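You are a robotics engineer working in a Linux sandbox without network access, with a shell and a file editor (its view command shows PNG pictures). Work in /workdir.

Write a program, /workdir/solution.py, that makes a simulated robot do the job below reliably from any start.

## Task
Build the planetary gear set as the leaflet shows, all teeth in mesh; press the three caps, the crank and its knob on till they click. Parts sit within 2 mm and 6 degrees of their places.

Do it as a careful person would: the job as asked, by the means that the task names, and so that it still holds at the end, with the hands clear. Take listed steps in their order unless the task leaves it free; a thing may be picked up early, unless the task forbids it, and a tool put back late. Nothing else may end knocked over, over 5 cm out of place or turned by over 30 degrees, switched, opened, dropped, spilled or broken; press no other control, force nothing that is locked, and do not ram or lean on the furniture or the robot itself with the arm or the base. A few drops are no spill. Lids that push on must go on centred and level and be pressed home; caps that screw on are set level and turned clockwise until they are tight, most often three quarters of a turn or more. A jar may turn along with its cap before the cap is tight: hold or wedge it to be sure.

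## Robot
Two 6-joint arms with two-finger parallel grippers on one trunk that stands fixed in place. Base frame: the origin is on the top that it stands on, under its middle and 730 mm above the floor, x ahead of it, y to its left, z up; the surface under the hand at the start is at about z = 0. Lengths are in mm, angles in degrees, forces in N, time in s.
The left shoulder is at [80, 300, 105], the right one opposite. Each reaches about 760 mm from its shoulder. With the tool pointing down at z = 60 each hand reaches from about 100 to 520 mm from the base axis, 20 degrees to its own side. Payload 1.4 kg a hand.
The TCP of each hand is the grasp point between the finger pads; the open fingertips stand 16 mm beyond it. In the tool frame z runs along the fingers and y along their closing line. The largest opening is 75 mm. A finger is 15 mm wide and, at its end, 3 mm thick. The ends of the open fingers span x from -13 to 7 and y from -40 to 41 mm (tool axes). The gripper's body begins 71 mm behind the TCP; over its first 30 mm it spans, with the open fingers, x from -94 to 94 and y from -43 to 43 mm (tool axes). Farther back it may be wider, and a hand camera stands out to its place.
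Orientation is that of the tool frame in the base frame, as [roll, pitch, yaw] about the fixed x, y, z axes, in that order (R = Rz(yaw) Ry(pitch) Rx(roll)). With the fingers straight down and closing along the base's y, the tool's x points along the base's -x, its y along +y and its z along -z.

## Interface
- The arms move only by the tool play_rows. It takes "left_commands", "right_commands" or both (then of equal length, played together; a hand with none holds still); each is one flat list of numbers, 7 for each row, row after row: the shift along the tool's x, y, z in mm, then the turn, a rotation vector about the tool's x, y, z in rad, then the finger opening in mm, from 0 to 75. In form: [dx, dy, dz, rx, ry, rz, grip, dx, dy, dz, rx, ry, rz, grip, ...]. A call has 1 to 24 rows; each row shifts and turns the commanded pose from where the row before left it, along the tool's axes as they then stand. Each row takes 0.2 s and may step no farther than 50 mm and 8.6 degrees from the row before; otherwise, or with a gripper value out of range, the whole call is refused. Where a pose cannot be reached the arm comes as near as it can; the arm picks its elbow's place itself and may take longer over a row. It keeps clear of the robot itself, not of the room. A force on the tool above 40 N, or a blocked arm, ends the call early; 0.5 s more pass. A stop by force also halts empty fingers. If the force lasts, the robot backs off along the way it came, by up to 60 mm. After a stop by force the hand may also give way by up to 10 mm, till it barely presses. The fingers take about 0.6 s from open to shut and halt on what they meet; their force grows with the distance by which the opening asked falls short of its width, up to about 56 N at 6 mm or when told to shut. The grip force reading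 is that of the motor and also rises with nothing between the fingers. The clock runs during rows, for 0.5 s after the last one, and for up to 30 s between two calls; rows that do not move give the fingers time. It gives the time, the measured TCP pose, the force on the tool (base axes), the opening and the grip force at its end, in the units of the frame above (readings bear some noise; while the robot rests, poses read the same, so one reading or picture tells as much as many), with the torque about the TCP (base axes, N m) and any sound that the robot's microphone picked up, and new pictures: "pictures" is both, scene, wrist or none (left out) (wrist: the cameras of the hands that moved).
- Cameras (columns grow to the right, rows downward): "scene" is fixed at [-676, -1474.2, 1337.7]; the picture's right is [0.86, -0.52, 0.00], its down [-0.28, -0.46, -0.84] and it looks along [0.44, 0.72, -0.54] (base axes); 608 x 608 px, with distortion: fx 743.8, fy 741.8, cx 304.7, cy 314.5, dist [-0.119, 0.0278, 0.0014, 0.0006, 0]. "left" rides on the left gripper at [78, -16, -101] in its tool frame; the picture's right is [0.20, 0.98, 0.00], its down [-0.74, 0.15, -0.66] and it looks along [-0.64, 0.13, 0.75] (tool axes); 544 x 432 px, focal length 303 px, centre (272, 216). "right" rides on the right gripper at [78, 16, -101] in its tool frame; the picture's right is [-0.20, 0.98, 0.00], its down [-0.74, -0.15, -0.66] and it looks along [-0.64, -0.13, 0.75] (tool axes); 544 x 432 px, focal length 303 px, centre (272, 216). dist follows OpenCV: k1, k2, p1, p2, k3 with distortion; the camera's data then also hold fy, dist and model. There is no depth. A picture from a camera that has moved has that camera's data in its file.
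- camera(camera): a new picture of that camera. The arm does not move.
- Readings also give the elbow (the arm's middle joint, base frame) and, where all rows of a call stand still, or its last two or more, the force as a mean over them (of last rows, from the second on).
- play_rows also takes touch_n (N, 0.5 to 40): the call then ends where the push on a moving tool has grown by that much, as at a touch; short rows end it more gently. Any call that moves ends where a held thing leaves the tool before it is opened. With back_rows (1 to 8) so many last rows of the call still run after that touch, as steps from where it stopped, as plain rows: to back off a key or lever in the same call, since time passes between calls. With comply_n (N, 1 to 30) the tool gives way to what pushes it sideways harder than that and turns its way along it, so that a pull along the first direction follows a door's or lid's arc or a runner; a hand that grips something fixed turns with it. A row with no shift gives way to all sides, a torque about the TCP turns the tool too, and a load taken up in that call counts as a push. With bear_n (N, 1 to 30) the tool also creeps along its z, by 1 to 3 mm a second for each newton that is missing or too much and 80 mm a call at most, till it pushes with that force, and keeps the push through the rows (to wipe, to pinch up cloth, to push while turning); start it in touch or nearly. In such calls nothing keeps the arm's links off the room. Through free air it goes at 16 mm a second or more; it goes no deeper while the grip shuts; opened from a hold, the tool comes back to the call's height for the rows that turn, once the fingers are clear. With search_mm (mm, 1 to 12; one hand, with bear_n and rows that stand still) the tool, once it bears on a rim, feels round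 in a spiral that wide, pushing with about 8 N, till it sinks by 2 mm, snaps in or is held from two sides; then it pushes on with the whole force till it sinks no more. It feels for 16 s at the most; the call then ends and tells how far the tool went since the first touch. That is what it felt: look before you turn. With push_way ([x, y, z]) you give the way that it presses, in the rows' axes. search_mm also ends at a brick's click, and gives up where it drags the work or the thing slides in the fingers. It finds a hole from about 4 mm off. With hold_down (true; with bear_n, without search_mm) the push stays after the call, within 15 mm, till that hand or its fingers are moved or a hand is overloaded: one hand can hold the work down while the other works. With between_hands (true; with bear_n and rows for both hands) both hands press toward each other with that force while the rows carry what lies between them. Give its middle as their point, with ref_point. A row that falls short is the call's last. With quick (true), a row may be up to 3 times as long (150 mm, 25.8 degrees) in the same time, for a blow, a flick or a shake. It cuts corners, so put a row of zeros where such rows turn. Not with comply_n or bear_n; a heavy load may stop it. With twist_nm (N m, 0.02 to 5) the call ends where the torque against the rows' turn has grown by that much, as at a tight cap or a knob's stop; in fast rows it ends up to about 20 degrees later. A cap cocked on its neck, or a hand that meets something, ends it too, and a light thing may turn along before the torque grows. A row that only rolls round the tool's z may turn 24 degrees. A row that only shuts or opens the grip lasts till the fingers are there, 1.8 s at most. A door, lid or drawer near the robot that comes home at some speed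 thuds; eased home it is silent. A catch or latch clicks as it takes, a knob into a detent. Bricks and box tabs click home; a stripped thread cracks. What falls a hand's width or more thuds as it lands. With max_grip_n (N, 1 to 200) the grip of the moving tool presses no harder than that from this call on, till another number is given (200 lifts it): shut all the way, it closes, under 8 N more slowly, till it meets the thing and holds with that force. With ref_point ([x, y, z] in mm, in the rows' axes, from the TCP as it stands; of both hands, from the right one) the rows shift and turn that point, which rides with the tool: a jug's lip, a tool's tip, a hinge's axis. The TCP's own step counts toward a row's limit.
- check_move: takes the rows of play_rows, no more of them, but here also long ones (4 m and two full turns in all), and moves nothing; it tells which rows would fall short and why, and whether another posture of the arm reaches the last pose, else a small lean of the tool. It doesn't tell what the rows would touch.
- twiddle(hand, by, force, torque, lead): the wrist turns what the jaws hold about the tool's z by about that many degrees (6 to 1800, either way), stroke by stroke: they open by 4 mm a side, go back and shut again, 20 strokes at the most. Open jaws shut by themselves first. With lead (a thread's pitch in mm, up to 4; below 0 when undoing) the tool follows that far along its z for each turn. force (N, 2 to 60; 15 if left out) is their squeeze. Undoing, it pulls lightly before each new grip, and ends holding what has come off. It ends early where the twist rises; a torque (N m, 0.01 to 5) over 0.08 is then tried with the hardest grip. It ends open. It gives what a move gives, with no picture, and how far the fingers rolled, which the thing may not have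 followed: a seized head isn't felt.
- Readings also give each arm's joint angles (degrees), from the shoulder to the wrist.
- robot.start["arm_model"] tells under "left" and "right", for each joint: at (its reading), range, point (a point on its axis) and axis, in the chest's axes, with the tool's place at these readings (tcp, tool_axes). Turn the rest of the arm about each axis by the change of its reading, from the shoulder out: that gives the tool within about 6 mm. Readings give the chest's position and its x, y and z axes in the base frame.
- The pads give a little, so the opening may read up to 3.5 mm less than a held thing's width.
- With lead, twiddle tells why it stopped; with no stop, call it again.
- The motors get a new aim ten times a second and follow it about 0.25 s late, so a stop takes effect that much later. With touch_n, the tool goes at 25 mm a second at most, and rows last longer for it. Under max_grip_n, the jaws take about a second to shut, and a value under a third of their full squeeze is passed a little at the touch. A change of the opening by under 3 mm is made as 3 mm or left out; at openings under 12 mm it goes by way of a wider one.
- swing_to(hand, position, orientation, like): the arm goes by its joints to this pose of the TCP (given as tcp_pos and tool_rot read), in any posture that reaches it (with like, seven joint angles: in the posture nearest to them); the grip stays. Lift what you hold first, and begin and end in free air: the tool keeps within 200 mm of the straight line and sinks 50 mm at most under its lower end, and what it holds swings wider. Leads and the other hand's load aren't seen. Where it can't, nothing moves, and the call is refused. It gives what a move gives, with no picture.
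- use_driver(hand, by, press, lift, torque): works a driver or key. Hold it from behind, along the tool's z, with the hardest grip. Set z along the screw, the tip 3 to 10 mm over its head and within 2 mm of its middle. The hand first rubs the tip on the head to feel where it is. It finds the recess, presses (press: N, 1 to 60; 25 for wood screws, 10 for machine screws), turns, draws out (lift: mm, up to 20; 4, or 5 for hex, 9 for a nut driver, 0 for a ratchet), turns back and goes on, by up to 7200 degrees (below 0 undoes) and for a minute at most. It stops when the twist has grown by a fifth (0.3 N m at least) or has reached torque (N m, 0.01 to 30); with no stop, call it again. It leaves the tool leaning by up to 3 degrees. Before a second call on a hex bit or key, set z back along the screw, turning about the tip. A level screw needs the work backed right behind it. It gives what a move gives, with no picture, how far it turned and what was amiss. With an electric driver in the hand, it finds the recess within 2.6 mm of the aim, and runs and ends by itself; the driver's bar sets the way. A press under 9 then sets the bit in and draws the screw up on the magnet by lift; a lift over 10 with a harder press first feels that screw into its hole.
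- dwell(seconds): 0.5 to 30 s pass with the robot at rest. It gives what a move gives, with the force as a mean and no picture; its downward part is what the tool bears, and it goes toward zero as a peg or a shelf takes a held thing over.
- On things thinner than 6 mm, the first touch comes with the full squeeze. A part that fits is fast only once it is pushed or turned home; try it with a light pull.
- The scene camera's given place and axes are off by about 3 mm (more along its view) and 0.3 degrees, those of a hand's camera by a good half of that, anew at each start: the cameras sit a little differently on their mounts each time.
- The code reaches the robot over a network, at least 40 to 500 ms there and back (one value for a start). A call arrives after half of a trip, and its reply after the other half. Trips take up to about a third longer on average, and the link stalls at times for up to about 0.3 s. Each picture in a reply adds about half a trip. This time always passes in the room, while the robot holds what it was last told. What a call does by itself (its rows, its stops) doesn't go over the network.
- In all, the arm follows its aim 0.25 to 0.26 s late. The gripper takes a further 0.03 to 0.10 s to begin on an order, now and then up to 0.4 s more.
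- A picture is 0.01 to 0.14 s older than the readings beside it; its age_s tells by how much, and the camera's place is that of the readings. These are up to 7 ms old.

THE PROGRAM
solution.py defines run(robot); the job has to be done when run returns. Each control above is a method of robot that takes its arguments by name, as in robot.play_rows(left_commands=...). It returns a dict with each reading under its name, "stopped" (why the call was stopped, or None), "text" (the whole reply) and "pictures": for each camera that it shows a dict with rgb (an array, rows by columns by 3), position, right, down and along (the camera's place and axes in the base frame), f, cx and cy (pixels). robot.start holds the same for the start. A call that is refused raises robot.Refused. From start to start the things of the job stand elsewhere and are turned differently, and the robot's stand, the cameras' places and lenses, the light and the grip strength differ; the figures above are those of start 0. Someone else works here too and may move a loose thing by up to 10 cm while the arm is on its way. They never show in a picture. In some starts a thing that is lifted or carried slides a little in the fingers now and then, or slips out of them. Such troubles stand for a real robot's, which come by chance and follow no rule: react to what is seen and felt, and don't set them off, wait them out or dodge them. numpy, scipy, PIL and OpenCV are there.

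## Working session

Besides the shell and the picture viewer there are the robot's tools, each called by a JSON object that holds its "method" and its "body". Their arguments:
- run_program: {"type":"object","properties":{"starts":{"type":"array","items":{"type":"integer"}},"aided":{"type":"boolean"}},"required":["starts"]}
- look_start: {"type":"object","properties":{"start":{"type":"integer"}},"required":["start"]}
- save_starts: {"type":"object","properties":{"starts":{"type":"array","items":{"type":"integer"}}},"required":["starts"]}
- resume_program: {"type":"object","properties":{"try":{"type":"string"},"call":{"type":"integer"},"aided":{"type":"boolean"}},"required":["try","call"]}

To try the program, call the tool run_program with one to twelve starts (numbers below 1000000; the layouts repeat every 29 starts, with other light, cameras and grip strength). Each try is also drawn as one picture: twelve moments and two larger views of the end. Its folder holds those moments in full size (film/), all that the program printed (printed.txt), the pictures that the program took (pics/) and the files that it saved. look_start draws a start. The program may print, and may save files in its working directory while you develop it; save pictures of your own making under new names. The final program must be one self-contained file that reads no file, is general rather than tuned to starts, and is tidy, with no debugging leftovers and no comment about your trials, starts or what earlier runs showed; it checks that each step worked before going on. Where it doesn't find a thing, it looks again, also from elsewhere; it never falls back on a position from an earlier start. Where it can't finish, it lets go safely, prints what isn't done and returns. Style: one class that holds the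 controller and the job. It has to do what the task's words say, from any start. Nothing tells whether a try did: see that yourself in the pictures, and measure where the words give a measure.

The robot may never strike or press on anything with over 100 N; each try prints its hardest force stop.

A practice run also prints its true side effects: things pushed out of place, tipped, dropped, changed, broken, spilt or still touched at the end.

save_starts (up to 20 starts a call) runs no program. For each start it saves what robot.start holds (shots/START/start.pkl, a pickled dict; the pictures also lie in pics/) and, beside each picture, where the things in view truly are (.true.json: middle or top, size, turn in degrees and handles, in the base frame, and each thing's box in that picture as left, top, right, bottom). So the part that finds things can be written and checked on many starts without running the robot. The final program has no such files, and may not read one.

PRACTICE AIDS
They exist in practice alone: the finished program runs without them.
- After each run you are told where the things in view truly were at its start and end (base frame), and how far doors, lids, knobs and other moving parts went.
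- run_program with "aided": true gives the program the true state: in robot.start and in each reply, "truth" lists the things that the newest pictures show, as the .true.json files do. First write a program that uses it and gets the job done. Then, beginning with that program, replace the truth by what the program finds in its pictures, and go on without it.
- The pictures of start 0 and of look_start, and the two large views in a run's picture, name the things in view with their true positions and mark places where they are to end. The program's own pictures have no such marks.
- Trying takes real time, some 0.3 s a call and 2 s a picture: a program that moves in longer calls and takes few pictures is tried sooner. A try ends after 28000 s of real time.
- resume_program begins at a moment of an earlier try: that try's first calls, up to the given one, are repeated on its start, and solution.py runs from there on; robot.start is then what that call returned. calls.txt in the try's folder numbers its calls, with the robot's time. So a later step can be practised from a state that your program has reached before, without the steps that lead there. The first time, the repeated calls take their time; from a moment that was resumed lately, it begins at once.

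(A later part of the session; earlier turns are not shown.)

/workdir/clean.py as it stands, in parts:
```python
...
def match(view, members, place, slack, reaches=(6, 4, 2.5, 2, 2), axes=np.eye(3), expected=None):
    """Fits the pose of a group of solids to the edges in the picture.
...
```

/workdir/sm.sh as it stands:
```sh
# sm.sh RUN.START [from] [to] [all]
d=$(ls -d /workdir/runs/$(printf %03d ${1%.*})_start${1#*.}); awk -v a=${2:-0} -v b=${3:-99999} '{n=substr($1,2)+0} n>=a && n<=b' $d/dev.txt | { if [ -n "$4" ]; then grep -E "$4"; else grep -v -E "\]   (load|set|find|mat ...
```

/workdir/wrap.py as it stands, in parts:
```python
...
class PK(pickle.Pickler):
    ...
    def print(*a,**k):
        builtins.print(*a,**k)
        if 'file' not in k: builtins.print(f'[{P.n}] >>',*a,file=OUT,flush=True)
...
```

{"method": "run_program", "body": {"starts": [92,93,94,95,96,97,98,99]}}

```text
start 92: the program ran to its end; ended at 1194 s after 747 calls; force stops 0; side effects: none; picture: runs/043_start92/film.png
truly, at the start (base frame, mm): gear base middle [418.0, -31.0, 18.0], turned -88.0 degrees; ring gear middle [394.0, 264.0, 6.0], turned 102.0 degrees; planet gear middle [235.0, -182.0, 6.0], turned -57.0 degrees; planet gear middle [294.0, -58.0, 6.0], turned 73.0 degrees; planet gear middle [432.0, -145.0, 6.0], turned 83.0 degrees; sun gear middle [219.0, -28.0, 21.0], turned 64.0 degrees; planet carrier middle [266.0, 203.0, 4.0], turned -172.0 degrees; pin cap middle [252.0, 116.0, 6.0], turned -22.0 degrees; pin cap middle [290.0, 30.0, 6.0], turned 121.0 degrees; pin cap middle [494.0, 110.0, 6.0], turned -37.0 degrees; crank arm middle [152.0, -23.0, 9.0], turned 80.0 degrees; crank knob middle [324.0, -253.0, 7.0], turned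 119.0 degrees; vise head middle [390.0, -355.0, 23.0], turned -98.0 degrees; square stem middle [485.0, -380.0, 60.0], turned -90.0 degrees; rotary crank middle [317.0, -369.0, 12.0], turned -80.0 degrees; brass sleeve middle [400.0, -425.0, 18.0], turned -82.0 degrees
truly, at the end (base frame, mm): gear base middle [415.0, -28.0, 18.0], turned -89.0 degrees; ring gear middle [414.0, -28.0, 15.0], turned 73.0 degrees; planet gear middle [400.0, -54.0, 15.0], turned -101.0 degrees; planet gear middle [445.0, -27.0, 15.0], turned 20.0 degrees; planet gear middle [399.0, -2.0, 15.0], turned 140.0 degrees; sun gear middle [415.0, -28.0, 30.0], turned 151.0 degrees; planet carrier middle [422.0, -28.0, 25.0], turned -90.0 degrees; pin cap middle [399.0, -2.0, 36.0], turned -132.0 degrees; pin cap middle [400.0, -54.0, 36.0], turned -99.0 degrees; pin cap middle [445.0, -27.0, 36.0], turned -21.0 degrees; crank arm middle [399.0, -19.0, 52.0], turned 151.0 degrees; crank knob middle [382.0, -9.0, 63.0], turned 104.0 degrees; knurled nut middle [320.0, -450.0, 7.0], turned 90.0 degrees; rotary crank middle [317.0, -369.0, 12.0], turned -80.0 degrees; brass sleeve middle [400.0, -425.0, 18.0], turned -82.0 degrees; vise head middle [390.0, -355.0, 23.0], turned -98.0 degrees
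Setback: the pin cap is no longer there.
The gear set is built.

start 93: the program ran to its end; ended at 960 s after 629 calls; force stops 0; side effects: none; picture: runs/043_start93/film.png
truly, at the start (base frame, mm): gear base middle [371.0, -63.0, 18.0], turned -113.0 degrees; ring gear middle [402.0, 214.0, 6.0], turned -128.0 degrees; planet gear middle [120.0, -80.0, 6.0], turned 90.0 degrees; planet gear middle [236.0, 4.0, 6.0], turned -141.0 degrees; planet gear middle [175.0, -166.0, 6.0], turned -62.0 degrees; sun gear middle [419.0, -212.0, 21.0], turned 151.0 degrees; planet carrier middle [153.0, 47.0, 4.0], turned 93.0 degrees; pin cap middle [271.0, 142.0, 6.0], turned 180.0 degrees; pin cap middle [352.0, -227.0, 6.0], turned -158.0 degrees; pin cap middle [397.0, 73.0, 6.0], turned -18.0 degrees; crank arm middle [387.0, -320.0, 9.0], turned -106.0 degrees; crank knob middle [251.0, -57.0, 7.0], turned 134.0 degrees; square stem middle [435.0, -380.0, 60.0], turned -90.0 degrees; vise head middle [340.0, -355.0, 23.0], turned -98.0 degrees; brass sleeve middle [350.0, -425.0, 18.0], turned -82.0 degrees; rotary crank middle [267.0, -369.0, 12.0], turned -80.0 degrees
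truly, at the end (base frame, mm): gear base middle [372.0, -63.0, 18.0], turned -114.0 degrees; ring gear middle [372.0, -62.0, 15.0], turned -62.0 degrees; planet gear middle [400.0, -74.0, 15.0], turned -4.0 degrees; planet gear middle [368.0, -33.0, 15.0], turned -125.0 degrees; planet gear middle [348.0, -81.0, 15.0], turned 144.0 degrees; sun gear middle [372.0, -63.0, 30.0], turned 35.0 degrees; planet carrier middle [371.0, -56.0, 25.0], turned 7.0 degrees; pin cap middle [400.0, -75.0, 36.0], turned 7.0 degrees; pin cap middle [348.0, -80.0, 36.0], turned -83.0 degrees; pin cap middle [369.0, -33.0, 36.0], turned -175.0 degrees; crank arm middle [362.0, -48.0, 52.0], turned 125.0 degrees; crank knob middle [350.0, -32.0, 63.0], turned 171.0 degrees; knurled nut middle [270.0, -450.0, 7.0], turned 90.0 degrees; rotary crank middle [267.0, -369.0, 12.0], turned -80.0 degrees; brass sleeve middle [350.0, -425.0, 18.0], turned -82.0 degrees; vise head middle [340.0, -355.0, 23.0], turned -98.0 degrees
The gear set is built.

start 94: the program ran to its end; ended at 1172 s after 856 calls; force stops 0; side effects: none; picture: runs/043_start94/film.png
truly, at the start (base frame, mm): gear base middle [421.0, 206.0, 18.0], turned 1.0 degrees; ring gear middle [140.0, 46.0, 6.0], turned 82.0 degrees; planet gear middle [381.0, -53.0, 6.0], turned -88.0 degrees; planet gear middle [315.0, -227.0, 6.0], turned -170.0 degrees; planet gear middle [501.0, -264.0, 6.0], turned 4.0 degrees; sun gear middle [281.0, -31.0, 21.0], turned 178.0 degrees; planet carrier middle [239.0, 266.0, 4.0], turned 114.0 degrees; pin cap middle [359.0, -253.0, 6.0], turned 12.0 degrees; pin cap middle [387.0, -6.0, 6.0], turned 163.0 degrees; crank arm middle [222.0, -269.0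, 9.0], turned -153.0 degrees; crank knob middle [239.0, -136.0, 7.0], turned 89.0 degrees; square stem middle [435.0, -380.0, 60.0], turned -90.0 degrees; vise head middle [340.0, -355.0, 23.0], turned -98.0 degrees; brass sleeve middle [350.0, -425.0, 18.0], turned -82.0 degrees; rotary crank middle [267.0, -369.0, 12.0], turned -80.0 degrees; knurled nut middle [270.0, -450.0, 7.0], turned 90.0 degrees
truly, at the end (base frame, mm): gear base middle [422.0, 206.0, 18.0], turned 3.0 degrees; ring gear middle [422.0, 205.0, 15.0], turned 174.0 degrees; planet gear middle [448.0, 192.0, 15.0], turned -70.0 degrees; planet gear middle [420.0, 236.0, 15.0], turned 82.0 degrees; planet gear middle [396.0, 189.0, 15.0], turned -158.0 degrees; sun gear middle [422.0, 206.0, 30.0], turned 62.0 degrees; planet carrier middle [416.0, 202.0, 25.0], turned 122.0 degrees; pin cap middle [448.0, 192.0, 36.0], turned -100.0 degrees; pin cap middle [396.0, 189.0, 36.0], turned -121.0 degrees; pin cap middle [420.0, 236.0, 36.0], turned 98.0 degrees; crank arm middle [413.0, 190.0, 52.0], turned -118.0 degrees; crank knob middle [404.0, 172.0, 63.0], turned -116.0 degrees; knurled nut middle [270.0, -450.0, 7.0], turned 90.0 degrees; rotary crank middle [267.0, -369.0, 12.0], turned -80.0 degrees; brass sleeve middle [350.0, -425.0, 18.0], turned -82.0 degrees; vise head middle [340.0, -355.0, 23.0], turned -98.0 degrees
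The gear set is built.

start 95: the program ran to its end; ended at 935 s after 683 calls; force stops 0; side effects: none; picture: runs/043_start95/film.png
truly, at the start (base frame, mm): gear base middle [359.0, 4.0, 18.0], turned -55.0 degrees; ring gear middle [414.0, 217.0, 6.0], turned -78.0 degrees; planet gear middle [220.0, -86.0, 6.0], turned 85.0 degrees; planet gear middle [199.0, -152.0, 6.0], turned 70.0 degrees; planet gear middle [201.0, -246.0, 6.0], turned 156.0 degrees; sun gear middle [318.0, -273.0, 21.0], turned 174.0 degrees; planet carrier middle [200.0, 71.0, 4.0], turned 21.0 degrees; pin cap middle [373.0, 126.0, 6.0], turned -177.0 degrees; pin cap middle [475.0, -57.0, 6.0], turned -177.0 degrees; crank arm middle [321.0, -176.0, 9.0], turned 36.0 degrees; crank knob middle [236.0, -33.0, 7.0], turned -125.0 degrees; square stem middle [435.0, -380.0, 60.0], turned -90.0 degrees; vise head middle [340.0, -355.0, 23.0], turned -98.0 degrees; brass sleeve middle [350.0, -425.0, 18.0], turned -82.0 degrees; rotary crank middle [267.0, -369.0, 12.0], turned -80.0 degrees; knurled nut middle [270.0, -450.0, 7.0], turned 90.0 degrees
truly, at the end (base frame, mm): gear base middle [359.0, 3.0, 18.0], turned -55.0 degrees; ring gear middle [359.0, 3.0, 15.0], turned -73.0 degrees; planet gear middle [332.0, 15.0, 15.0], turned 173.0 degrees; planet gear middle [362.0, -27.0, 15.0], turned 82.0 degrees; planet gear middle [383.0, 21.0, 15.0], turned 86.0 degrees; sun gear middle [359.0, 3.0, 30.0], turned -25.0 degrees; planet carrier middle [353.0, 6.0, 25.0], turned 64.0 degrees; pin cap middle [384.0, 20.0, 36.0], turned -7.0 degrees; pin cap middle [332.0, 16.0, 36.0], turned 115.0 degrees; pin cap middle [362.0, -27.0, 36.0], turned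 -25.0 degrees; crank arm middle [367.0, 19.0, 52.0], turned 65.0 degrees; crank knob middle [376.0, 37.0, 63.0], turned 108.0 degrees; knurled nut middle [270.0, -450.0, 7.0], turned 90.0 degrees; rotary crank middle [267.0, -369.0, 12.0], turned -80.0 degrees; brass sleeve middle [350.0, -425.0, 18.0], turned -82.0 degrees; vise head middle [340.0, -355.0, 23.0], turned -98.0 degrees
The gear set is built.

start 96: the program ran to its end; ended at 997 s after 732 calls; force stops 0; side effects: none; picture: runs/043_start96/film.png
truly, at the start (base frame, mm): gear base middle [375.0, -14.0, 18.0], turned -89.0 degrees; ring gear middle [351.0, 212.0, 6.0], turned -169.0 degrees; planet gear middle [144.0, 3.0, 6.0], turned 125.0 degrees; planet gear middle [266.0, -37.0, 6.0], turned 85.0 degrees; planet gear middle [450.0, -194.0, 6.0], turned 168.0 degrees; sun gear middle [177.0, -163.0, 21.0], turned 131.0 degrees; planet carrier middle [127.0, 146.0, 4.0], turned -95.0 degrees; pin cap middle [142.0, -72.0, 6.0], turned 87.0 degrees; pin cap middle [374.0, -228.0, 6.0], turned -165.0 degrees; crank arm middle [263.0, -130.0, 9.0], turned 27.0 degrees; crank knob middle [252.0, 100.0, 7.0], turned 142.0 degrees; square stem middle [435.0, -380.0, 60.0], turned -90.0 degrees; vise head middle [340.0, -355.0, 23.0], turned -98.0 degrees; brass sleeve middle [350.0, -425.0, 18.0], turned -82.0 degrees; rotary crank middle [267.0, -369.0, 12.0], turned -80.0 degrees; knurled nut middle [270.0, -450.0, 7.0], turned 90.0 degrees
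truly, at the end (base frame, mm): gear base middle [377.0, -15.0, 18.0], turned -89.0 degrees; ring gear middle [376.0, -15.0, 15.0], turned -37.0 degrees; planet gear middle [361.0, 10.0, 15.0], turned 140.0 degrees; planet gear middle [362.0, -42.0, 15.0], turned 78.0 degrees; planet gear middle [406.0, -14.0, 15.0], turned -129.0 degrees; sun gear middle [377.0, -16.0, 30.0], turned -150.0 degrees; planet carrier middle [373.0, -9.0, 25.0], turned 30.0 degrees; pin cap middle [362.0, -42.0, 36.0], turned 133.0 degrees; pin cap middle [361.0, 10.0, 36.0], turned 40.0 degrees; crank arm middle [392.0, -7.0, 52.0], turned 31.0 degrees; crank knob middle [409.0, 4.0, 63.0], turned 110.0 degrees; knurled nut middle [270.0, -450.0, 7.0], turned 90.0 degrees; rotary crank middle [267.0, -369.0, 12.0], turned -80.0 degrees; brass sleeve middle [350.0, -425.0, 18.0], turned -82.0 degrees; vise head middle [340.0, -355.0, 23.0], turned -98.0 degrees; jaw shaft middle [255.0, -580.0, 24.0], turned 90.0 degrees
The gear set is built.

start 97: the program ran to its end; ended at 1009 s after 660 calls; force stops 0; side effects: none; picture: runs/043_start97/film.png
truly, at the start (base frame, mm): gear base middle [360.0, -10.0, 18.0], turned -90.0 degrees; ring gear middle [388.0, 148.0, 6.0], turned 30.0 degrees; planet gear middle [383.0, -157.0, 6.0], turned -53.0 degrees; planet gear middle [298.0, -212.0, 6.0], turned 169.0 degrees; planet gear middle [341.0, -283.0, 6.0], turned -6.0 degrees; sun gear middle [162.0, 11.0, 21.0], turned -9.0 degrees; planet carrier middle [139.0, 174.0, 4.0], turned -79.0 degrees; pin cap middle [252.0, -151.0, 6.0], turned 15.0 degrees; pin cap middle [456.0, -104.0, 6.0], turned 4.0 degrees; pin cap middle [232.0, -87.0, 6.0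], turned 134.0 degrees; crank arm middle [223.0, -213.0, 9.0], turned -79.0 degrees; crank knob middle [418.0, -264.0, 7.0], turned 146.0 degrees; square stem middle [435.0, -380.0, 60.0], turned -90.0 degrees; vise head middle [340.0, -355.0, 23.0], turned -98.0 degrees; brass sleeve middle [350.0, -425.0, 18.0], turned -82.0 degrees; knurled nut middle [270.0, -450.0, 7.0], turned 90.0 degrees
truly, at the end (base frame, mm): gear base middle [357.0, -8.0, 18.0], turned -91.0 degrees; ring gear middle [358.0, -8.0, 15.0], turned -89.0 degrees; planet gear middle [343.0, 18.0, 15.0], turned -14.0 degrees; planet gear middle [388.0, -8.0, 15.0], turned 108.0 degrees; planet gear middle [342.0, -34.0, 15.0], turned 108.0 degrees; sun gear middle [357.0, -8.0, 30.0], turned 87.0 degrees; planet carrier middle [354.0, -14.0, 25.0], turned 148.0 degrees; pin cap middle [342.0, -34.0, 36.0], turned -176.0 degrees; pin cap middle [387.0, -9.0, 36.0], turned 38.0 degrees; pin cap middle [343.0, 18.0, 36.0], turned 34.0 degrees; crank arm middle [356.0, -26.0, 52.0], turned -92.0 degrees; crank knob middle [355.0, -46.0, 63.0], turned -165.0 degrees; knurled nut middle [270.0, -450.0, 7.0], turned 90.0 degrees; rotary crank middle [267.0, -369.0, 12.0], turned -80.0 degrees; brass sleeve middle [350.0, -425.0, 18.0], turned -82.0 degrees; vise head middle [340.0, -355.0, 23.0], turned -98.0 degrees
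The gear set is built.

start 98: the program ran to its end; ended at 852 s after 620 calls; force stops 0; side effects: none; picture: runs/043_start98/film.png
truly, at the start (base frame, mm): gear base middle [415.0, 144.0, 18.0], turned -93.0 degrees; ring gear middle [407.0, 323.0, 6.0], turned -136.0 degrees; planet gear middle [198.0, -10.0, 6.0], turned 156.0 degrees; planet gear middle [113.0, -13.0, 6.0], turned 165.0 degrees; planet gear middle [408.0, -25.0, 6.0], turned 15.0 degrees; sun gear middle [346.0, -13.0, 21.0], turned 48.0 degrees; planet carrier middle [278.0, 188.0, 4.0], turned -88.0 degrees; pin cap middle [184.0, 244.0, 6.0], turned 10.0 degrees; pin cap middle [456.0, 49.0, 6.0], turned 113.0 degrees; pin cap middle [298.0, 304.0, 6.0], turned 51.0 degrees; crank arm middle [205.0, 72.0, 9.0], turned -104.0 degrees; crank knob middle [494.0, 25.0, 7.0], turned 162.0 degrees; brass sleeve middle [400.0, -275.0, 18.0], turned -82.0 degrees; vise head middle [390.0, -205.0, 23.0], turned -98.0 degrees; knurled nut middle [320.0, -300.0, 7.0], turned 90.0 degrees; vise pedestal middle [420.0, -420.0, 16.0], turned -90.0 degrees
truly, at the end (base frame, mm): gear base middle [414.0, 144.0, 18.0], turned -92.0 degrees; ring gear middle [414.0, 144.0, 15.0], turned -90.0 degrees; planet gear middle [444.0, 143.0, 15.0], turned -75.0 degrees; planet gear middle [400.0, 171.0, 15.0], turned 166.0 degrees; planet gear middle [399.0, 119.0, 15.0], turned 17.0 degrees; sun gear middle [414.0, 145.0, 30.0], turned 57.0 degrees; planet carrier middle [411.0, 150.0, 25.0], turned 27.0 degrees; pin cap middle [444.0, 143.0, 36.0], turned -99.0 degrees; pin cap middle [400.0, 171.0, 36.0], turned -76.0 degrees; pin cap middle [398.0, 119.0, 36.0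], turned -69.0 degrees; crank arm middle [399.0, 154.0, 52.0], turned 147.0 degrees; crank knob middle [382.0, 165.0, 63.0], turned 113.0 degrees; jaw shaft middle [305.0, -430.0, 24.0], turned 90.0 degrees; knurled nut middle [320.0, -300.0, 7.0], turned 90.0 degrees; vise pedestal middle [420.0, -420.0, 16.0], turned -90.0 degrees; bobbin rest middle [322.0, -618.0, 23.0], turned -93.0 degrees
The gear set is built.

start 99: the program ran to its end; ended at 1346 s after 762 calls; force stops 0; side effects: none; picture: runs/043_start99/film.png
truly, at the start (base frame, mm): gear base middle [433.0, 59.0, 18.0], turned -175.0 degrees; ring gear middle [455.0, 258.0, 6.0], turned -86.0 degrees; planet gear middle [364.0, -127.0, 6.0], turned 46.0 degrees; planet gear middle [299.0, -191.0, 6.0], turned -139.0 degrees; planet gear middle [284.0, -58.0, 6.0], turned -140.0 degrees; sun gear middle [591.0, -230.0, 21.0], turned -56.0 degrees; planet carrier middle [289.0, 201.0, 4.0], turned -28.0 degrees; pin cap middle [492.0, -91.0, 6.0], turned -10.0 degrees; pin cap middle [158.0, -33.0, 6.0], turned -139.0 degrees; pin cap middle [233.0, 121.0, 6.0], turned 143.0 degrees; crank arm middle [528.0, -223.0, 9.0], turned -98.0 degrees; crank knob middle [446.0, -218.0, 7.0], turned 5.0 degrees; vise head middle [390.0, -305.0, 23.0], turned -98.0 degrees; square stem middle [485.0, -330.0, 60.0], turned -90.0 degrees; brass sleeve middle [400.0, -375.0, 18.0], turned -82.0 degrees; rotary crank middle [317.0, -319.0, 12.0], turned -80.0 degrees
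truly, at the end (base frame, mm): gear base middle [432.0, 62.0, 18.0], turned -176.0 degrees; ring gear middle [432.0, 62.0, 15.0], turned -64.0 degrees; planet gear middle [405.0, 75.0, 15.0], turned 82.0 degrees; planet gear middle [435.0, 32.0, 15.0], turned -68.0 degrees; planet gear middle [457.0, 79.0, 15.0], turned 24.0 degrees; sun gear middle [432.0, 62.0, 30.0], turned 63.0 degrees; planet carrier middle [426.0, 65.0, 25.0], turned 63.0 degrees; pin cap middle [434.0, 32.0, 36.0], turned 11.0 degrees; pin cap middle [457.0, 79.0, 36.0], turned -87.0 degrees; pin cap middle [405.0, 75.0, 36.0], turned 131.0 degrees; crank arm middle [440.0, 78.0, 52.0], turned 63.0 degrees; crank knob middle [449.0, 95.0, 63.0], turned 124.0 degrees; knurled nut middle [320.0, -400.0, 7.0], turned 90.0 degrees; jaw shaft middle [305.0, -530.0, 24.0], turned 90.0 degrees; rotary crank middle [317.0, -319.0, 12.0], turned -80.0 degrees; brass sleeve middle [400.0, -375.0, 18.0], turned -82.0 degrees
The gear set is built.
```

```bash
cd /workdir && cat > dg.py <<'E'
"digest of a run: per part the pecks, wiggles, presses, slides"
import sys,glob,re
for run in sorted(glob.glob(f'runs/{int(sys.argv[1]):03d}_*')):
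    out=[]; cur=None
    for l in open(run+'/dev.txt'):
        m=re.match(r'\[(\d+)( \d+)?\] +(.*)',l)
        if not m: continue
        n,t=m.group(1),m.group(3)
        if t.startswith('PLAN'):
            nm=re.match(r'PLAN ([a-z ]+)',t).group(1).split()[-1]; nm=re.match(r'PLAN (\w+)',t).group(1)[:4] if nm=='gear' else nm
            cur=[f'{nm}@{n}'+('R' if 'rest None' not in t else '')+('T' if 'TIGHT' in t else ''),'']; out.append(cur)
        elif cur is None: continue
        elif t.startswith('lowered'): cur[1]+='l'
        elif t.startswith('wiggle'): cur[1]+='w'
        elif t.startswith('press '): cur[1]+='P' if 'SNAP' in t else 'p'
        elif t.startswith('PRESS_ON'): cur[1]+='O'
        elif 'SLID' in t: cur[1]+='S'
        elif 'UNSEEN' in t: cur[1]+='u'
        elif t.startswith('>> Setback'): cur[1]+='!'
        elif t.startswith('SURVEY'): cur[1]+='V'
        elif 'leant' in t: cur[1]+='L'
        elif 'thud' in t: cur[1]+='D'
    print(run[5:],' '.join(f'{a}:{b}' for a,b in out if b not in ('l','lP')))
E
python dg.py 43; python dg.py 41
```

```text
043_start92 plan@92:lllwl cap@438:u!V crank@545:lpP knob@599R: knob@627:lppOP
043_start93 ring@54:Sl plan@151:u plan@156:lwl plan@210R: knob@556:lpP
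043_start94 plan@145R: plan@173:ll plan@223R: plan@254:lwl cap@382:lllP cap@519R:u cap@525R: crank@610R: knob@685R: knob@715:llppOpOP
043_start95 knob@560:lppOP
043_start96 ring@54:Sl plan@104:llwl crank@519:u crank@529:llllP knob@600R: knob@630:lppOP
043_start97 plan@142:lwlwl plan@192:lll crank@484:lpP knob@529R: knob@558:llpP
043_start98 plan@190:lwl knob@512R:
043_start99 ring@54:Sl crank@522R: crank@551:lpP knob@605R: knob@648:lppOP
041_start82 carrier@301:lll crank@504:lpP
041_start83 ring@54:Sl plan@105:lOw plan@172:lwl cap@381:llP cap@436:u cap@490:lllllP crank@563R: knob@650:lppOP
041_start85 ring@54:Sl plan@146:u crank@495:lpP knob@545R: knob@574:lppOP
041_start87 plan@175:!l cap@406:lllP knob@506:llppOP
041_start88 crank@516:u crank@521:lpP knob@565:lpP
041_start89 ring@58:Sl carrier@291:S!!!S!!!!!!!!! carrier@458:u! carrier@470:uu! carrier@499:!
041_start90 ring@54:Sl crank@521:llpP knob@603R: knob@637:lllllP
041_start91 knob@506:lppOP
```

{"method": "run_program", "body": {"starts": [100,101,102,103,104,105,106,107]}}

```text
start 100: the program ran to its end; ended at 1082 s after 707 calls; force stops 0; side effects: none; picture: runs/044_start100/film.png
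truly, at the start (base frame, mm): gear base middle [399.0, 256.0, 18.0], turned 174.0 degrees; ring gear middle [422.0, 420.0, 6.0], turned -107.0 degrees; planet gear middle [377.0, 23.0, 6.0], turned -128.0 degrees; planet gear middle [225.0, -5.0, 6.0], turned -155.0 degrees; planet gear middle [248.0, 156.0, 6.0], turned 118.0 degrees; sun gear middle [283.0, 94.0, 21.0], turned 114.0 degrees; planet carrier middle [269.0, 524.0, 4.0], turned 31.0 degrees; pin cap middle [202.0, 191.0, 6.0], turned -89.0 degrees; pin cap middle [218.0, 288.0, 6.0], turned -142.0 degrees; pin cap middle [201.0, 454.0, 6.0], turned 154.0 degrees; crank arm middle [150.0, 267.0, 9.0], turned -77.0 degrees; crank knob middle [497.0, 143.0, 7.0], turned 27.0 degrees; vise pedestal middle [420.0, -320.0, 16.0], turned -90.0 degrees; jaw shaft middle [305.0, -330.0, 24.0], turned 90.0 degrees; brass sleeve middle [400.0, -175.0, 18.0], turned -82.0 degrees; knurled nut middle [320.0, -200.0, 7.0], turned 90.0 degrees
truly, at the end (base frame, mm): gear base middle [398.0, 257.0, 18.0], turned 174.0 degrees; ring gear middle [398.0, 257.0, 15.0], turned 25.0 degrees; planet gear middle [425.0, 270.0, 15.0], turned -167.0 degrees; planet gear middle [395.0, 227.0, 15.0], turned 41.0 degrees; planet gear middle [374.0, 275.0, 15.0], turned 11.0 degrees; sun gear middle [398.0, 257.0, 30.0], turned 114.0 degrees; planet carrier middle [392.0, 262.0, 25.0], turned 53.0 degrees; pin cap middle [425.0, 269.0, 36.0], turned -178.0 degrees; pin cap middle [395.0, 227.0, 36.0], turned 141.0 degrees; pin cap middle [374.0, 275.0, 36.0], turned -119.0 degrees; crank arm middle [405.0, 240.0, 52.0], turned -66.0 degrees; crank knob middle [413.0, 222.0, 63.0], turned -83.0 degrees; jaw shaft middle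 [305.0, -330.0, 24.0], turned 90.0 degrees; bobbin rest middle [322.0, -518.0, 23.0], turned -93.0 degrees; vise pedestal middle [420.0, -320.0, 16.0], turned -90.0 degrees; sight screen middle [447.0, -539.0, 33.0], turned -86.0 degrees
The gear set is built.

start 101: the program ran to its end; ended at 1092 s after 634 calls; force stops 0; side effects: none; picture: runs/044_start101/film.png
truly, at the start (base frame, mm): gear base middle [347.0, 12.0, 18.0], turned -101.0 degrees; ring gear middle [400.0, 164.0, 6.0], turned 86.0 degrees; planet gear middle [109.0, -50.0, 6.0], turned 68.0 degrees; planet gear middle [370.0, -227.0, 6.0], turned -54.0 degrees; planet gear middle [399.0, -134.0, 6.0], turned 51.0 degrees; sun gear middle [221.0, -55.0, 21.0], turned -10.0 degrees; planet carrier middle [262.0, 239.0, 4.0], turned 56.0 degrees; pin cap middle [224.0, 112.0, 6.0], turned -164.0 degrees; pin cap middle [181.0, 260.0, 6.0], turned -31.0 degrees; pin cap middle [352.0, 283.0, 6.0], turned 22.0 degrees; crank arm middle [214.0, -139.0, 9.0], turned 109.0 degrees; crank knob middle [291.0, -151.0, 7.0], turned 71.0 degrees; square stem middle [435.0, -330.0, 60.0], turned -90.0 degrees; vise head middle [340.0, -305.0, 23.0], turned -98.0 degrees; brass sleeve middle [350.0, -375.0, 18.0], turned -82.0 degrees; rotary crank middle [267.0, -319.0, 12.0], turned -80.0 degrees
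truly, at the end (base frame, mm): gear base middle [348.0, 10.0, 18.0], turned -99.0 degrees; ring gear middle [348.0, 10.0, 15.0], turned -57.0 degrees; planet gear middle [329.0, -14.0, 15.0], turned -112.0 degrees; planet gear middle [337.0, 38.0, 15.0], turned -20.0 degrees; planet gear middle [378.0, 5.0, 15.0], turned -20.0 degrees; sun gear middle [348.0, 10.0, 30.0], turned 50.0 degrees; planet carrier middle [355.0, 9.0, 25.0], turned -98.0 degrees; pin cap middle [329.0, -13.0, 36.0], turned 116.0 degrees; pin cap middle [378.0, 5.0, 36.0], turned -27.0 degrees; pin cap middle [337.0, 38.0, 36.0], turned 78.0 degrees; crank arm middle [334.0, 21.0, 52.0], turned 140.0 degrees; crank knob middle [319.0, 34.0, 63.0], turned -159.0 degrees; knurled nut middle [270.0, -400.0, 7.0], turned 90.0 degrees; jaw shaft middle [255.0, -530.0, 24.0], turned 90.0 degrees; brass sleeve middle [350.0, -375.0, 18.0], turned -82.0 degrees; rotary crank middle [267.0, -319.0, 12.0], turned -80.0 degrees
The gear set is built.

start 102: the program ran to its end; ended at 872 s after 641 calls; force stops 0; side effects: none; picture: runs/044_start102/film.png
truly, at the start (base frame, mm): gear base middle [455.0, 123.0, 18.0], turned -90.0 degrees; ring gear middle [446.0, 420.0, 6.0], turned 143.0 degrees; planet gear middle [271.0, -43.0, 6.0], turned -53.0 degrees; planet gear middle [353.0, -136.0, 6.0], turned -128.0 degrees; planet gear middle [297.0, 99.0, 6.0], turned -170.0 degrees; sun gear middle [589.0, -125.0, 21.0], turned 178.0 degrees; planet carrier middle [303.0, 313.0, 4.0], turned 124.0 degrees; pin cap middle [210.0, -49.0, 6.0], turned -49.0 degrees; pin cap middle [421.0, 316.0, 6.0], turned 71.0 degrees; pin cap middle [245.0, 157.0, 6.0],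 turned 126.0 degrees; crank arm middle [303.0, 156.0, 9.0], turned -167.0 degrees; crank knob middle [345.0, 70.0, 7.0], turned 111.0 degrees; brass sleeve middle [400.0, -275.0, 18.0], turned -82.0 degrees; vise head middle [390.0, -205.0, 23.0], turned -98.0 degrees; vise pedestal middle [420.0, -420.0, 16.0], turned -90.0 degrees; jaw shaft middle [305.0, -430.0, 24.0], turned 90.0 degrees
truly, at the end (base frame, mm): gear base middle [455.0, 123.0, 18.0], turned -90.0 degrees; ring gear middle [455.0, 123.0, 15.0], turned -109.0 degrees; planet gear middle [440.0, 97.0, 15.0], turned -43.0 degrees; planet gear middle [485.0, 123.0, 15.0], turned -72.0 degrees; planet gear middle [440.0, 149.0, 15.0], turned 47.0 degrees; sun gear middle [455.0, 123.0, 30.0], turned 150.0 degrees; planet carrier middle [462.0, 123.0, 25.0], turned -91.0 degrees; pin cap middle [440.0, 97.0, 36.0], turned -125.0 degrees; pin cap middle [485.0, 123.0, 36.0], turned 160.0 degrees; pin cap middle [440.0, 149.0, 36.0], turned 47.0 degrees; crank arm middle [439.0, 132.0, 52.0], turned 150.0 degrees; crank knob middle [422.0, 142.0, 63.0], turned -84.0 degrees; jaw shaft middle [305.0, -430.0, 24.0], turned 90.0 degrees; knurled nut middle [320.0, -300.0, 7.0], turned 90.0 degrees; bobbin rest middle [322.0, -618.0, 23.0], turned -93.0 degrees; vise pedestal middle [420.0, -420.0, 16.0], turned -90.0 degrees
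The gear set is built.

start 103: the program ran to its end; ended at 926 s after 649 calls; force stops 0; side effects: none; picture: runs/044_start103/film.png
truly, at the start (base frame, mm): gear base middle [385.0, 112.0, 18.0], turned -93.0 degrees; ring gear middle [449.0, 331.0, 6.0], turned -94.0 degrees; planet gear middle [393.0, -130.0, 6.0], turned -174.0 degrees; planet gear middle [172.0, 48.0, 6.0], turned 80.0 degrees; planet gear middle [189.0, 202.0, 6.0], turned -161.0 degrees; sun gear middle [401.0, -11.0, 21.0], turned -47.0 degrees; planet carrier middle [319.0, 321.0, 4.0], turned 128.0 degrees; pin cap middle [303.0, 401.0, 6.0], turned -71.0 degrees; pin cap middle [271.0, 7.0, 6.0], turned -178.0 degrees; pin cap middle [236.0, 118.0, 6.0], turned 140.0 degrees; crank arm middle [344.0, -7.0, 9.0], turned 105.0 degrees; crank knob middle [358.0, 237.0, 7.0], turned 54.0 degrees; brass sleeve middle [400.0, -275.0, 18.0], turned -82.0 degrees; square stem middle [485.0, -230.0, 60.0], turned -90.0 degrees; vise head middle [390.0, -205.0, 23.0], turned -98.0 degrees; knurled nut middle [320.0, -300.0, 7.0], turned 90.0 degrees
truly, at the end (base frame, mm): gear base middle [384.0, 111.0, 18.0], turned -93.0 degrees; ring gear middle [384.0, 111.0, 15.0], turned 18.0 degrees; planet gear middle [370.0, 138.0, 15.0], turned 15.0 degrees; planet gear middle [368.0, 86.0, 15.0], turned 14.0 degrees; planet gear middle [414.0, 110.0, 15.0], turned 134.0 degrees; sun gear middle [384.0, 111.0, 30.0], turned 147.0 degrees; planet carrier middle [391.0, 111.0, 25.0], turned -94.0 degrees; pin cap middle [414.0, 110.0, 36.0], turned -114.0 degrees; pin cap middle [368.0, 86.0, 36.0], turned 151.0 degrees; pin cap middle [370.0, 138.0, 36.0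], turned -22.0 degrees; crank arm middle [369.0, 121.0, 52.0], turned 147.0 degrees; crank knob middle [352.0, 132.0, 63.0], turned 114.0 degrees; jaw shaft middle [305.0, -430.0, 24.0], turned 90.0 degrees; knurled nut middle [320.0, -300.0, 7.0], turned 90.0 degrees; vise pedestal middle [420.0, -420.0, 16.0], turned -90.0 degrees; bobbin rest middle [322.0, -618.0, 23.0], turned -93.0 degrees
The gear set is built.

start 104: the program ran to its end; ended at 1208 s after 815 calls; force stops 0; side effects: none; picture: runs/044_start104/film.png
truly, at the start (base frame, mm): gear base middle [446.0, 44.0, 18.0], turned -81.0 degrees; ring gear middle [445.0, 251.0, 6.0], turned 91.0 degrees; planet gear middle [572.0, -220.0, 6.0], turned 44.0 degrees; planet gear middle [296.0, -183.0, 6.0], turned -105.0 degrees; planet gear middle [346.0, -118.0, 6.0], turned 102.0 degrees; sun gear middle [256.0, -20.0, 21.0], turned 137.0 degrees; planet carrier middle [265.0, 211.0, 4.0], turned 34.0 degrees; pin cap middle [327.0, 31.0, 6.0], turned 118.0 degrees; pin cap middle [377.0, -253.0, 6.0], turned -38.0 degrees; pin cap middle [156.0, 197.0, 6.0], turned 138.0 degrees; crank arm middle [434.0, -220.0, 9.0], turned -85.0 degrees; crank knob middle [205.0, -13.0, 7.0], turned -41.0 degrees; vise head middle [390.0, -305.0, 23.0], turned -98.0 degrees; square stem middle [485.0, -330.0, 60.0], turned -90.0 degrees; brass sleeve middle [400.0, -375.0, 18.0], turned -82.0 degrees; rotary crank middle [317.0, -319.0, 12.0], turned -80.0 degrees
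truly, at the end (base frame, mm): gear base middle [445.0, 45.0, 18.0], turned -80.0 degrees; ring gear middle [445.0, 45.0, 15.0], turned 101.0 degrees; planet gear middle [426.0, 68.0, 15.0], turned -63.0 degrees; planet gear middle [475.0, 50.0, 15.0], turned -2.0 degrees; planet gear middle [435.0, 16.0, 15.0], turned 88.0 degrees; sun gear middle [445.0, 45.0, 30.0], turned 40.0 degrees; planet carrier middle [443.0, 38.0, 25.0], turned 160.0 degrees; pin cap middle [426.0, 68.0, 36.0], turned 54.0 degrees; pin cap middle [475.0, 50.0, 36.0], turned 148.0 degrees; pin cap middle [435.0, 17.0, 36.0], turned -7.0 degrees; crank arm middle [459.0, 56.0, 52.0], turned 40.0 degrees; crank knob middle [475.0, 69.0, 64.0], turned 136.0 degrees; knurled nut middle [320.0, -400.0, 7.0], turned 90.0 degrees; jaw shaft middle [305.0, -530.0, 24.0], turned 90.0 degrees; rotary crank middle [317.0, -319.0, 12.0], turned -80.0 degrees; brass sleeve middle [400.0, -375.0, 18.0], turned -82.0 degrees
Setback: the planet gear cannot be fitted as it is held.
Not done: crank knob.

start 105: the program ran to its end; ended at 1061 s after 741 calls; force stops 0; side effects: none; picture: runs/044_start105/film.png
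truly, at the start (base frame, mm): gear base middle [378.0, -29.0, 18.0], turned -2.0 degrees; ring gear middle [473.0, 120.0, 6.0], turned -176.0 degrees; planet gear middle [335.0, -152.0, 6.0], turned 84.0 degrees; planet gear middle [396.0, -249.0, 6.0], turned -6.0 degrees; planet gear middle [185.0, -75.0, 6.0], turned 67.0 degrees; sun gear middle [394.0, -170.0, 21.0], turned 29.0 degrees; planet carrier middle [355.0, 148.0, 4.0], turned -177.0 degrees; pin cap middle [514.0, -130.0, 6.0], turned 134.0 degrees; pin cap middle [233.0, 222.0, 6.0], turned 72.0 degrees; pin cap middle [246.0, 9.0, 6.0], turned -119.0 degrees; crank arm middle [595.0, -300.0, 9.0], turned -141.0 degrees; crank knob middle [345.0, -263.0, 7.0], turned -99.0 degrees; vise head middle [390.0, -355.0, 23.0], turned -98.0 degrees; square stem middle [485.0, -380.0, 60.0], turned -90.0 degrees; rotary crank middle [317.0, -369.0, 12.0], turned -80.0 degrees; brass sleeve middle [400.0, -425.0, 18.0], turned -82.0 degrees
truly, at the end (base frame, mm): gear base middle [377.0, -29.0, 18.0], turned -2.0 degrees; ring gear middle [377.0, -29.0, 15.0], turned -160.0 degrees; planet gear middle [378.0, 1.0, 15.0], turned 109.0 degrees; planet gear middle [403.0, -44.0, 15.0], turned -103.0 degrees; planet gear middle [351.0, -43.0, 15.0], turned -133.0 degrees; sun gear middle [377.0, -29.0, 30.0], turned 87.0 degrees; planet carrier middle [377.0, -22.0, 25.0], turned -1.0 degrees; pin cap middle [351.0, -43.0, 36.0], turned -92.0 degrees; pin cap middle [378.0, 1.0, 36.0], turned -83.0 degrees; crank arm middle [396.0, -30.0, 52.0], turned -3.0 degrees; crank knob middle [415.0, -31.0, 63.0], turned -54.0 degrees; knurled nut middle [320.0, -450.0, 7.0], turned 90.0 degrees; rotary crank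 middle [317.0, -369.0, 12.0], turned -80.0 degrees; jaw shaft middle [305.0, -580.0, 24.0], turned 90.0 degrees; brass sleeve middle [400.0, -425.0, 18.0], turned -82.0 degrees; vise head middle [390.0, -355.0, 23.0], turned -98.0 degrees
Setback: the pin cap is not to be seen.
The gear set is built.

start 106: the program ran to its end; ended at 1196 s after 715 calls; force stops 0; side effects: none; picture: runs/044_start106/film.png
truly, at the start (base frame, mm): gear base middle [434.0, 130.0, 18.0], turned 17.0 degrees; ring gear middle [468.0, 335.0, 6.0], turned -87.0 degrees; planet gear middle [504.0, -71.0, 6.0], turned -104.0 degrees; planet gear middle [395.0, -127.0, 6.0], turned 129.0 degrees; planet gear middle [280.0, 1.0, 6.0], turned -109.0 degrees; sun gear middle [213.0, -80.0, 21.0], turned -152.0 degrees; planet carrier middle [185.0, 109.0, 4.0], turned 64.0 degrees; pin cap middle [357.0, 398.0, 6.0], turned 139.0 degrees; pin cap middle [342.0, 446.0, 6.0], turned 142.0 degrees; pin cap middle [267.0, 85.0, 6.0], turned -139.0 degrees; crank arm middle [348.0, 285.0, 9.0], turned -101.0 degrees; crank knob middle [295.0, 161.0, 7.0], turned -160.0 degrees; brass sleeve middle [400.0, -275.0, 18.0], turned -82.0 degrees; vise head middle [390.0, -205.0, 23.0], turned -98.0 degrees; knurled nut middle [320.0, -300.0, 7.0], turned 90.0 degrees; rotary crank middle [317.0, -219.0, 12.0], turned -80.0 degrees
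truly, at the end (base frame, mm): gear base middle [433.0, 129.0, 18.0], turned 17.0 degrees; ring gear middle [433.0, 129.0, 15.0], turned -51.0 degrees; planet gear middle [424.0, 158.0, 15.0], turned 126.0 degrees; planet gear middle [463.0, 123.0, 15.0], turned 158.0 degrees; planet gear middle [413.0, 107.0, 15.0], turned -115.0 degrees; sun gear middle [433.0, 129.0, 30.0], turned -104.0 degrees; planet carrier middle [440.0, 127.0, 25.0], turned -104.0 degrees; pin cap middle [424.0, 158.0, 36.0], turned 71.0 degrees; pin cap middle [463.0, 123.0, 36.0], turned -14.0 degrees; pin cap middle [413.0, 107.0, 36.0], turned 116.0 degrees; crank arm middle [429.0, 111.0, 52.0], turned -104.0 degrees; crank knob middle [424.0, 92.0, 63.0], turned -105.0 degrees; jaw shaft middle [305.0, -430.0, 24.0], turned 90.0 degrees; knurled nut middle [320.0, -300.0, 7.0], turned 90.0 degrees; vise pedestal middle [420.0, -420.0, 16.0], turned -90.0 degrees; bobbin rest middle [322.0, -618.0, 23.0], turned -93.0 degrees
Setback: the ring gear is no longer there.
The gear set is built.

start 107: the program ran to its end; ended at 922 s after 648 calls; force stops 0; side effects: none; picture: runs/044_start107/film.png
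truly, at the start (base frame, mm): gear base middle [211.0, -10.0, 18.0], turned 104.0 degrees; ring gear middle [480.0, 431.0, 6.0], turned -168.0 degrees; planet gear middle [384.0, 8.0, 6.0], turned 21.0 degrees; planet gear middle [459.0, -55.0, 6.0], turned 45.0 degrees; planet gear middle [330.0, 163.0, 6.0], turned 168.0 degrees; sun gear middle [395.0, 83.0, 21.0], turned 78.0 degrees; planet carrier middle [292.0, 432.0, 4.0], turned 164.0 degrees; pin cap middle [402.0, 189.0, 6.0], turned 179.0 degrees; crank arm middle [204.0, 234.0, 9.0], turned 105.0 degrees; crank knob middle [445.0, 128.0, 7.0], turned -170.0 degrees; brass sleeve middle [400.0, -275.0, 18.0], turned -82.0 degrees; square stem middle [485.0, -230.0, 60.0], turned -90.0 degrees; vise head middle [390.0, -205.0, 23.0], turned -98.0 degrees; knurled nut middle [320.0, -300.0, 7.0], turned 90.0 degrees; rotary crank middle [317.0, -219.0, 12.0], turned -80.0 degrees; vise pedestal middle [420.0, -420.0, 16.0], turned -90.0 degrees
truly, at the end (base frame, mm): gear base middle [208.0, -16.0, 18.0], turned 104.0 degrees; ring gear middle [208.0, -16.0, 15.0], turned -25.0 degrees; planet gear middle [179.0, -23.0, 15.0], turned 123.0 degrees; planet gear middle [216.0, 13.0, 15.0], turned 151.0 degrees; planet gear middle [229.0, -37.0, 15.0], turned 62.0 degrees; sun gear middle [208.0, -16.0, 30.0], turned -76.0 degrees; planet carrier middle [201.0, -17.0, 25.0], turned 103.0 degrees; pin cap middle [216.0, 13.0, 36.0], turned -27.0 degrees; pin cap middle [179.0, -23.0, 36.0], turned -68.0 degrees; pin cap middle [229.0, -38.0, 36.0], turned -4.0 degrees; crank arm middle [204.0, 2.0, 52.0], turned 104.0 degrees; crank knob middle [199.0, 21.0, 63.0], turned 91.0 degrees; jaw shaft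 middle [305.0, -430.0, 24.0], turned 90.0 degrees; knurled nut middle [320.0, -300.0, 7.0], turned 90.0 degrees; vise pedestal middle [420.0, -420.0, 16.0], turned -90.0 degrees; bobbin rest middle [322.0, -618.0, 23.0], turned -93.0 degrees
The gear set is built.
```

```bash
cd /workdir && python dg.py 44
```

```text
044_start100 plan@209:lll crank@502R: knob@586:llllppOP
044_start101 plan@152:lOw sun@266:lll crank@489:lpP knob@543:lppOP
044_start102 sun@232R: knob@525R:
044_start103 sun@268: crank@498:lpP knob@548:lppOP
044_start104 ring@54:Sl plan@139:! plan@221R: plan@263:lll cap@402:lllP crank@552:lpP knob@604:lppOpOpOp
044_start105 plan@112:llwl sun@263:ll cap@391:lP!V crank@549R: crank@583:lpP knob@625R:
044_start106 ring@54:u!V plan@238R: knob@585R: knob@618:lppOP
044_start107 plan@105:u cap@382:llP knob@523R:
```

```bash
cd /workdir && sh sm.sh 44.104 600 820 'PLAN|press|lined|lowered|PRESS|SEAT|\[\]|TURN|>>' | cut -c1-190; cat kn1.py; python kn1.py 43 | tail -30; python kn1.py 44 | tail -30
```

```text
[600 881]   press 28 F [1.46, 0.95, 25.82] peak [ -4.2  -2.  -14. ] after [ 1.6 -0.5 -0.7 -0.1 -0.4 -0.4] SNAP
[604 885] SEAT crank 0.6 True
[604 885] PLAN crank knob (198.2,-20.1,7.5 h-131.7 t90.0) left (183,-6,16 yaw-42 pitch30) 
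[655 983]   lined (37.5,-5.6,51.0 h-83.1) (469,61,82 yaw93 pitch-58) [ 0.16  0.19 11.48  0.14 -0.12 -0.16]
[658 987]   lowered 0.6 [-0.05 -0.16  0.63 -0.03  0.07  0.02]
[662 993]   press 20 F [1.45, -0.61, 18.93] peak [  1.4   2.8 -13.8] after [ 2.2  1.3 -1.1  0.1 -0.4  0.2] 
[665 999]   press 28 F [1.82, -1.05, 21.08] peak [ -0.4   1.8 -13.7] after [1.  0.1 0.1 0.5 0.5 0.3] 
[670 1008] SEAT crank knob 0.5 False
[670 1008] PRESS_ON crank knob 0.5433872811356488
[693 1039]   press 28 F [0.1, -1.0, 25.59] peak [ -0.7   7.9 -17.2] after [ 1.   1.1  0.   0.8 -1.1  0.2] 
[696 1042] SEAT crank knob -0.4 False
[696 1042] PRESS_ON crank knob 0.0
[720 1074]   press 35 F [0.13, -1.43, 27.03] peak [ -2.    7.5 -18.1] after [-0.8  3.2  0.3  1.2 -0.1 -0.1] 
[723 1077] SEAT crank knob -0.8 False
[723 1077] PRESS_ON crank knob 0.0
[745 1107]   press 35 F [0.24, -1.09, 26.81] peak [ -1.5   8.5 -18.7] after [-0.4  4.8 -0.2  1.2 -0.2  0.4] 
[748 1110] SEAT crank knob -1.0 False
[750 1112] TURN 35.8
[784 1160] TURN 3.1
[815] >> Not done: crank knob.
import glob,re,sys
for d in sorted(glob.glob('/workdir/runs/0[2-9][0-9]_start*')):
    if int(d.split('/')[-1][:3])<int(sys.argv[1]): continue
    try: L=open(d+'/dev.txt').read().split('\n')
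    except: continue
    on=False; out=[]
    for l in L:
        if 'PLAN' in l: on='knob' in l
        if not on: continue
        if 'lined' in l: m=re.search(r'pitch(-?\d+)',l); out.append('| p'+m[1])
        if 'lowered' in l: out.append('l'+l.split()[3])
        if ' press ' in l:
            pk=re.search(r'peak \[(.*?)\]',l)[1].split(); out.append(l.split()[3]+'N'+'('+pk[2]+')'+('SNAP' if 'SNAP' in l else ''))
        if 'PRESS_ON' in l: out.append('free')
        if 'left the tool' in l: out.append('LEFT')
        if 'TURN' in l: break
    if out: print(d.split('/')[-1].replace('_start','.'),' '.join(out))
043.92 | p-59 l-0.1 20N(-10.6) 28N(-12.4) free 28N(-12.5)SNAP
043.93 | p-59 l1.2 20N(-8.2) 28N(-10.7)SNAP
043.94 | p-58 l7.6 l1.3 20N(-5.6) 28N(-8.9) free 28N(-8.1) free 35N(-7.7)SNAP
043.95 | p-59 l1.7 20N(-8.) 28N(-11.) free 28N(-11.)SNAP
043.96 | p-58 l1.7 20N(-9.8) 28N(-10.7) free 28N(-14.6)SNAP
043.97 | p-59 l6.7 l0.7 20N(-8.9) 28N(-12.6)SNAP
043.98 | p-60 l1.2 20N(-8.5)SNAP
043.99 | p-61 l0.7 20N(-9.7) 28N(-11.6) free 28N(-11.1)SNAP
044.100 | p-59 l8.4 l9.3 l8.9 l2.0 20N(-7.2) 28N(-8.9) free 28N(-6.7)SNAP
044.101 | p-68 l1.1 20N(-9.3) 28N(-12.8) free 28N(-13.3)SNAP
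044.102 | p-60 l2.4 20N(-12.3)SNAP
044.103 | p-58 l1.0 20N(-8.5) 28N(-11.) free 28N(-7.7)SNAP
044.104 | p-58 l0.6 20N(-13.8) 28N(-13.7) free 28N(-17.2) free 35N(-18.1) free 35N(-18.7)
044.105 | p-60 l1.4 20N(-8.1)SNAP
044.106 | p-59 l1.5 20N(-7.7) 28N(-9.) free 28N(-7.2)SNAP
044.107 | p-60 l1.7 20N(-8.)SNAP
044.100 | p-59 l8.4 l9.3 l8.9 l2.0 20N(-7.2) 28N(-8.9) free 28N(-6.7)SNAP
044.101 | p-68 l1.1 20N(-9.3) 28N(-12.8) free 28N(-13.3)SNAP
044.102 | p-60 l2.4 20N(-12.3)SNAP
044.103 | p-58 l1.0 20N(-8.5) 28N(-11.) free 28N(-7.7)SNAP
044.104 | p-58 l0.6 20N(-13.8) 28N(-13.7) free 28N(-17.2) free 35N(-18.1) free 35N(-18.7)
044.105 | p-60 l1.4 20N(-8.1)SNAP
044.106 | p-59 l1.5 20N(-7.7) 28N(-9.) free 28N(-7.2)SNAP
044.107 | p-60 l1.7 20N(-8.)SNAP
```

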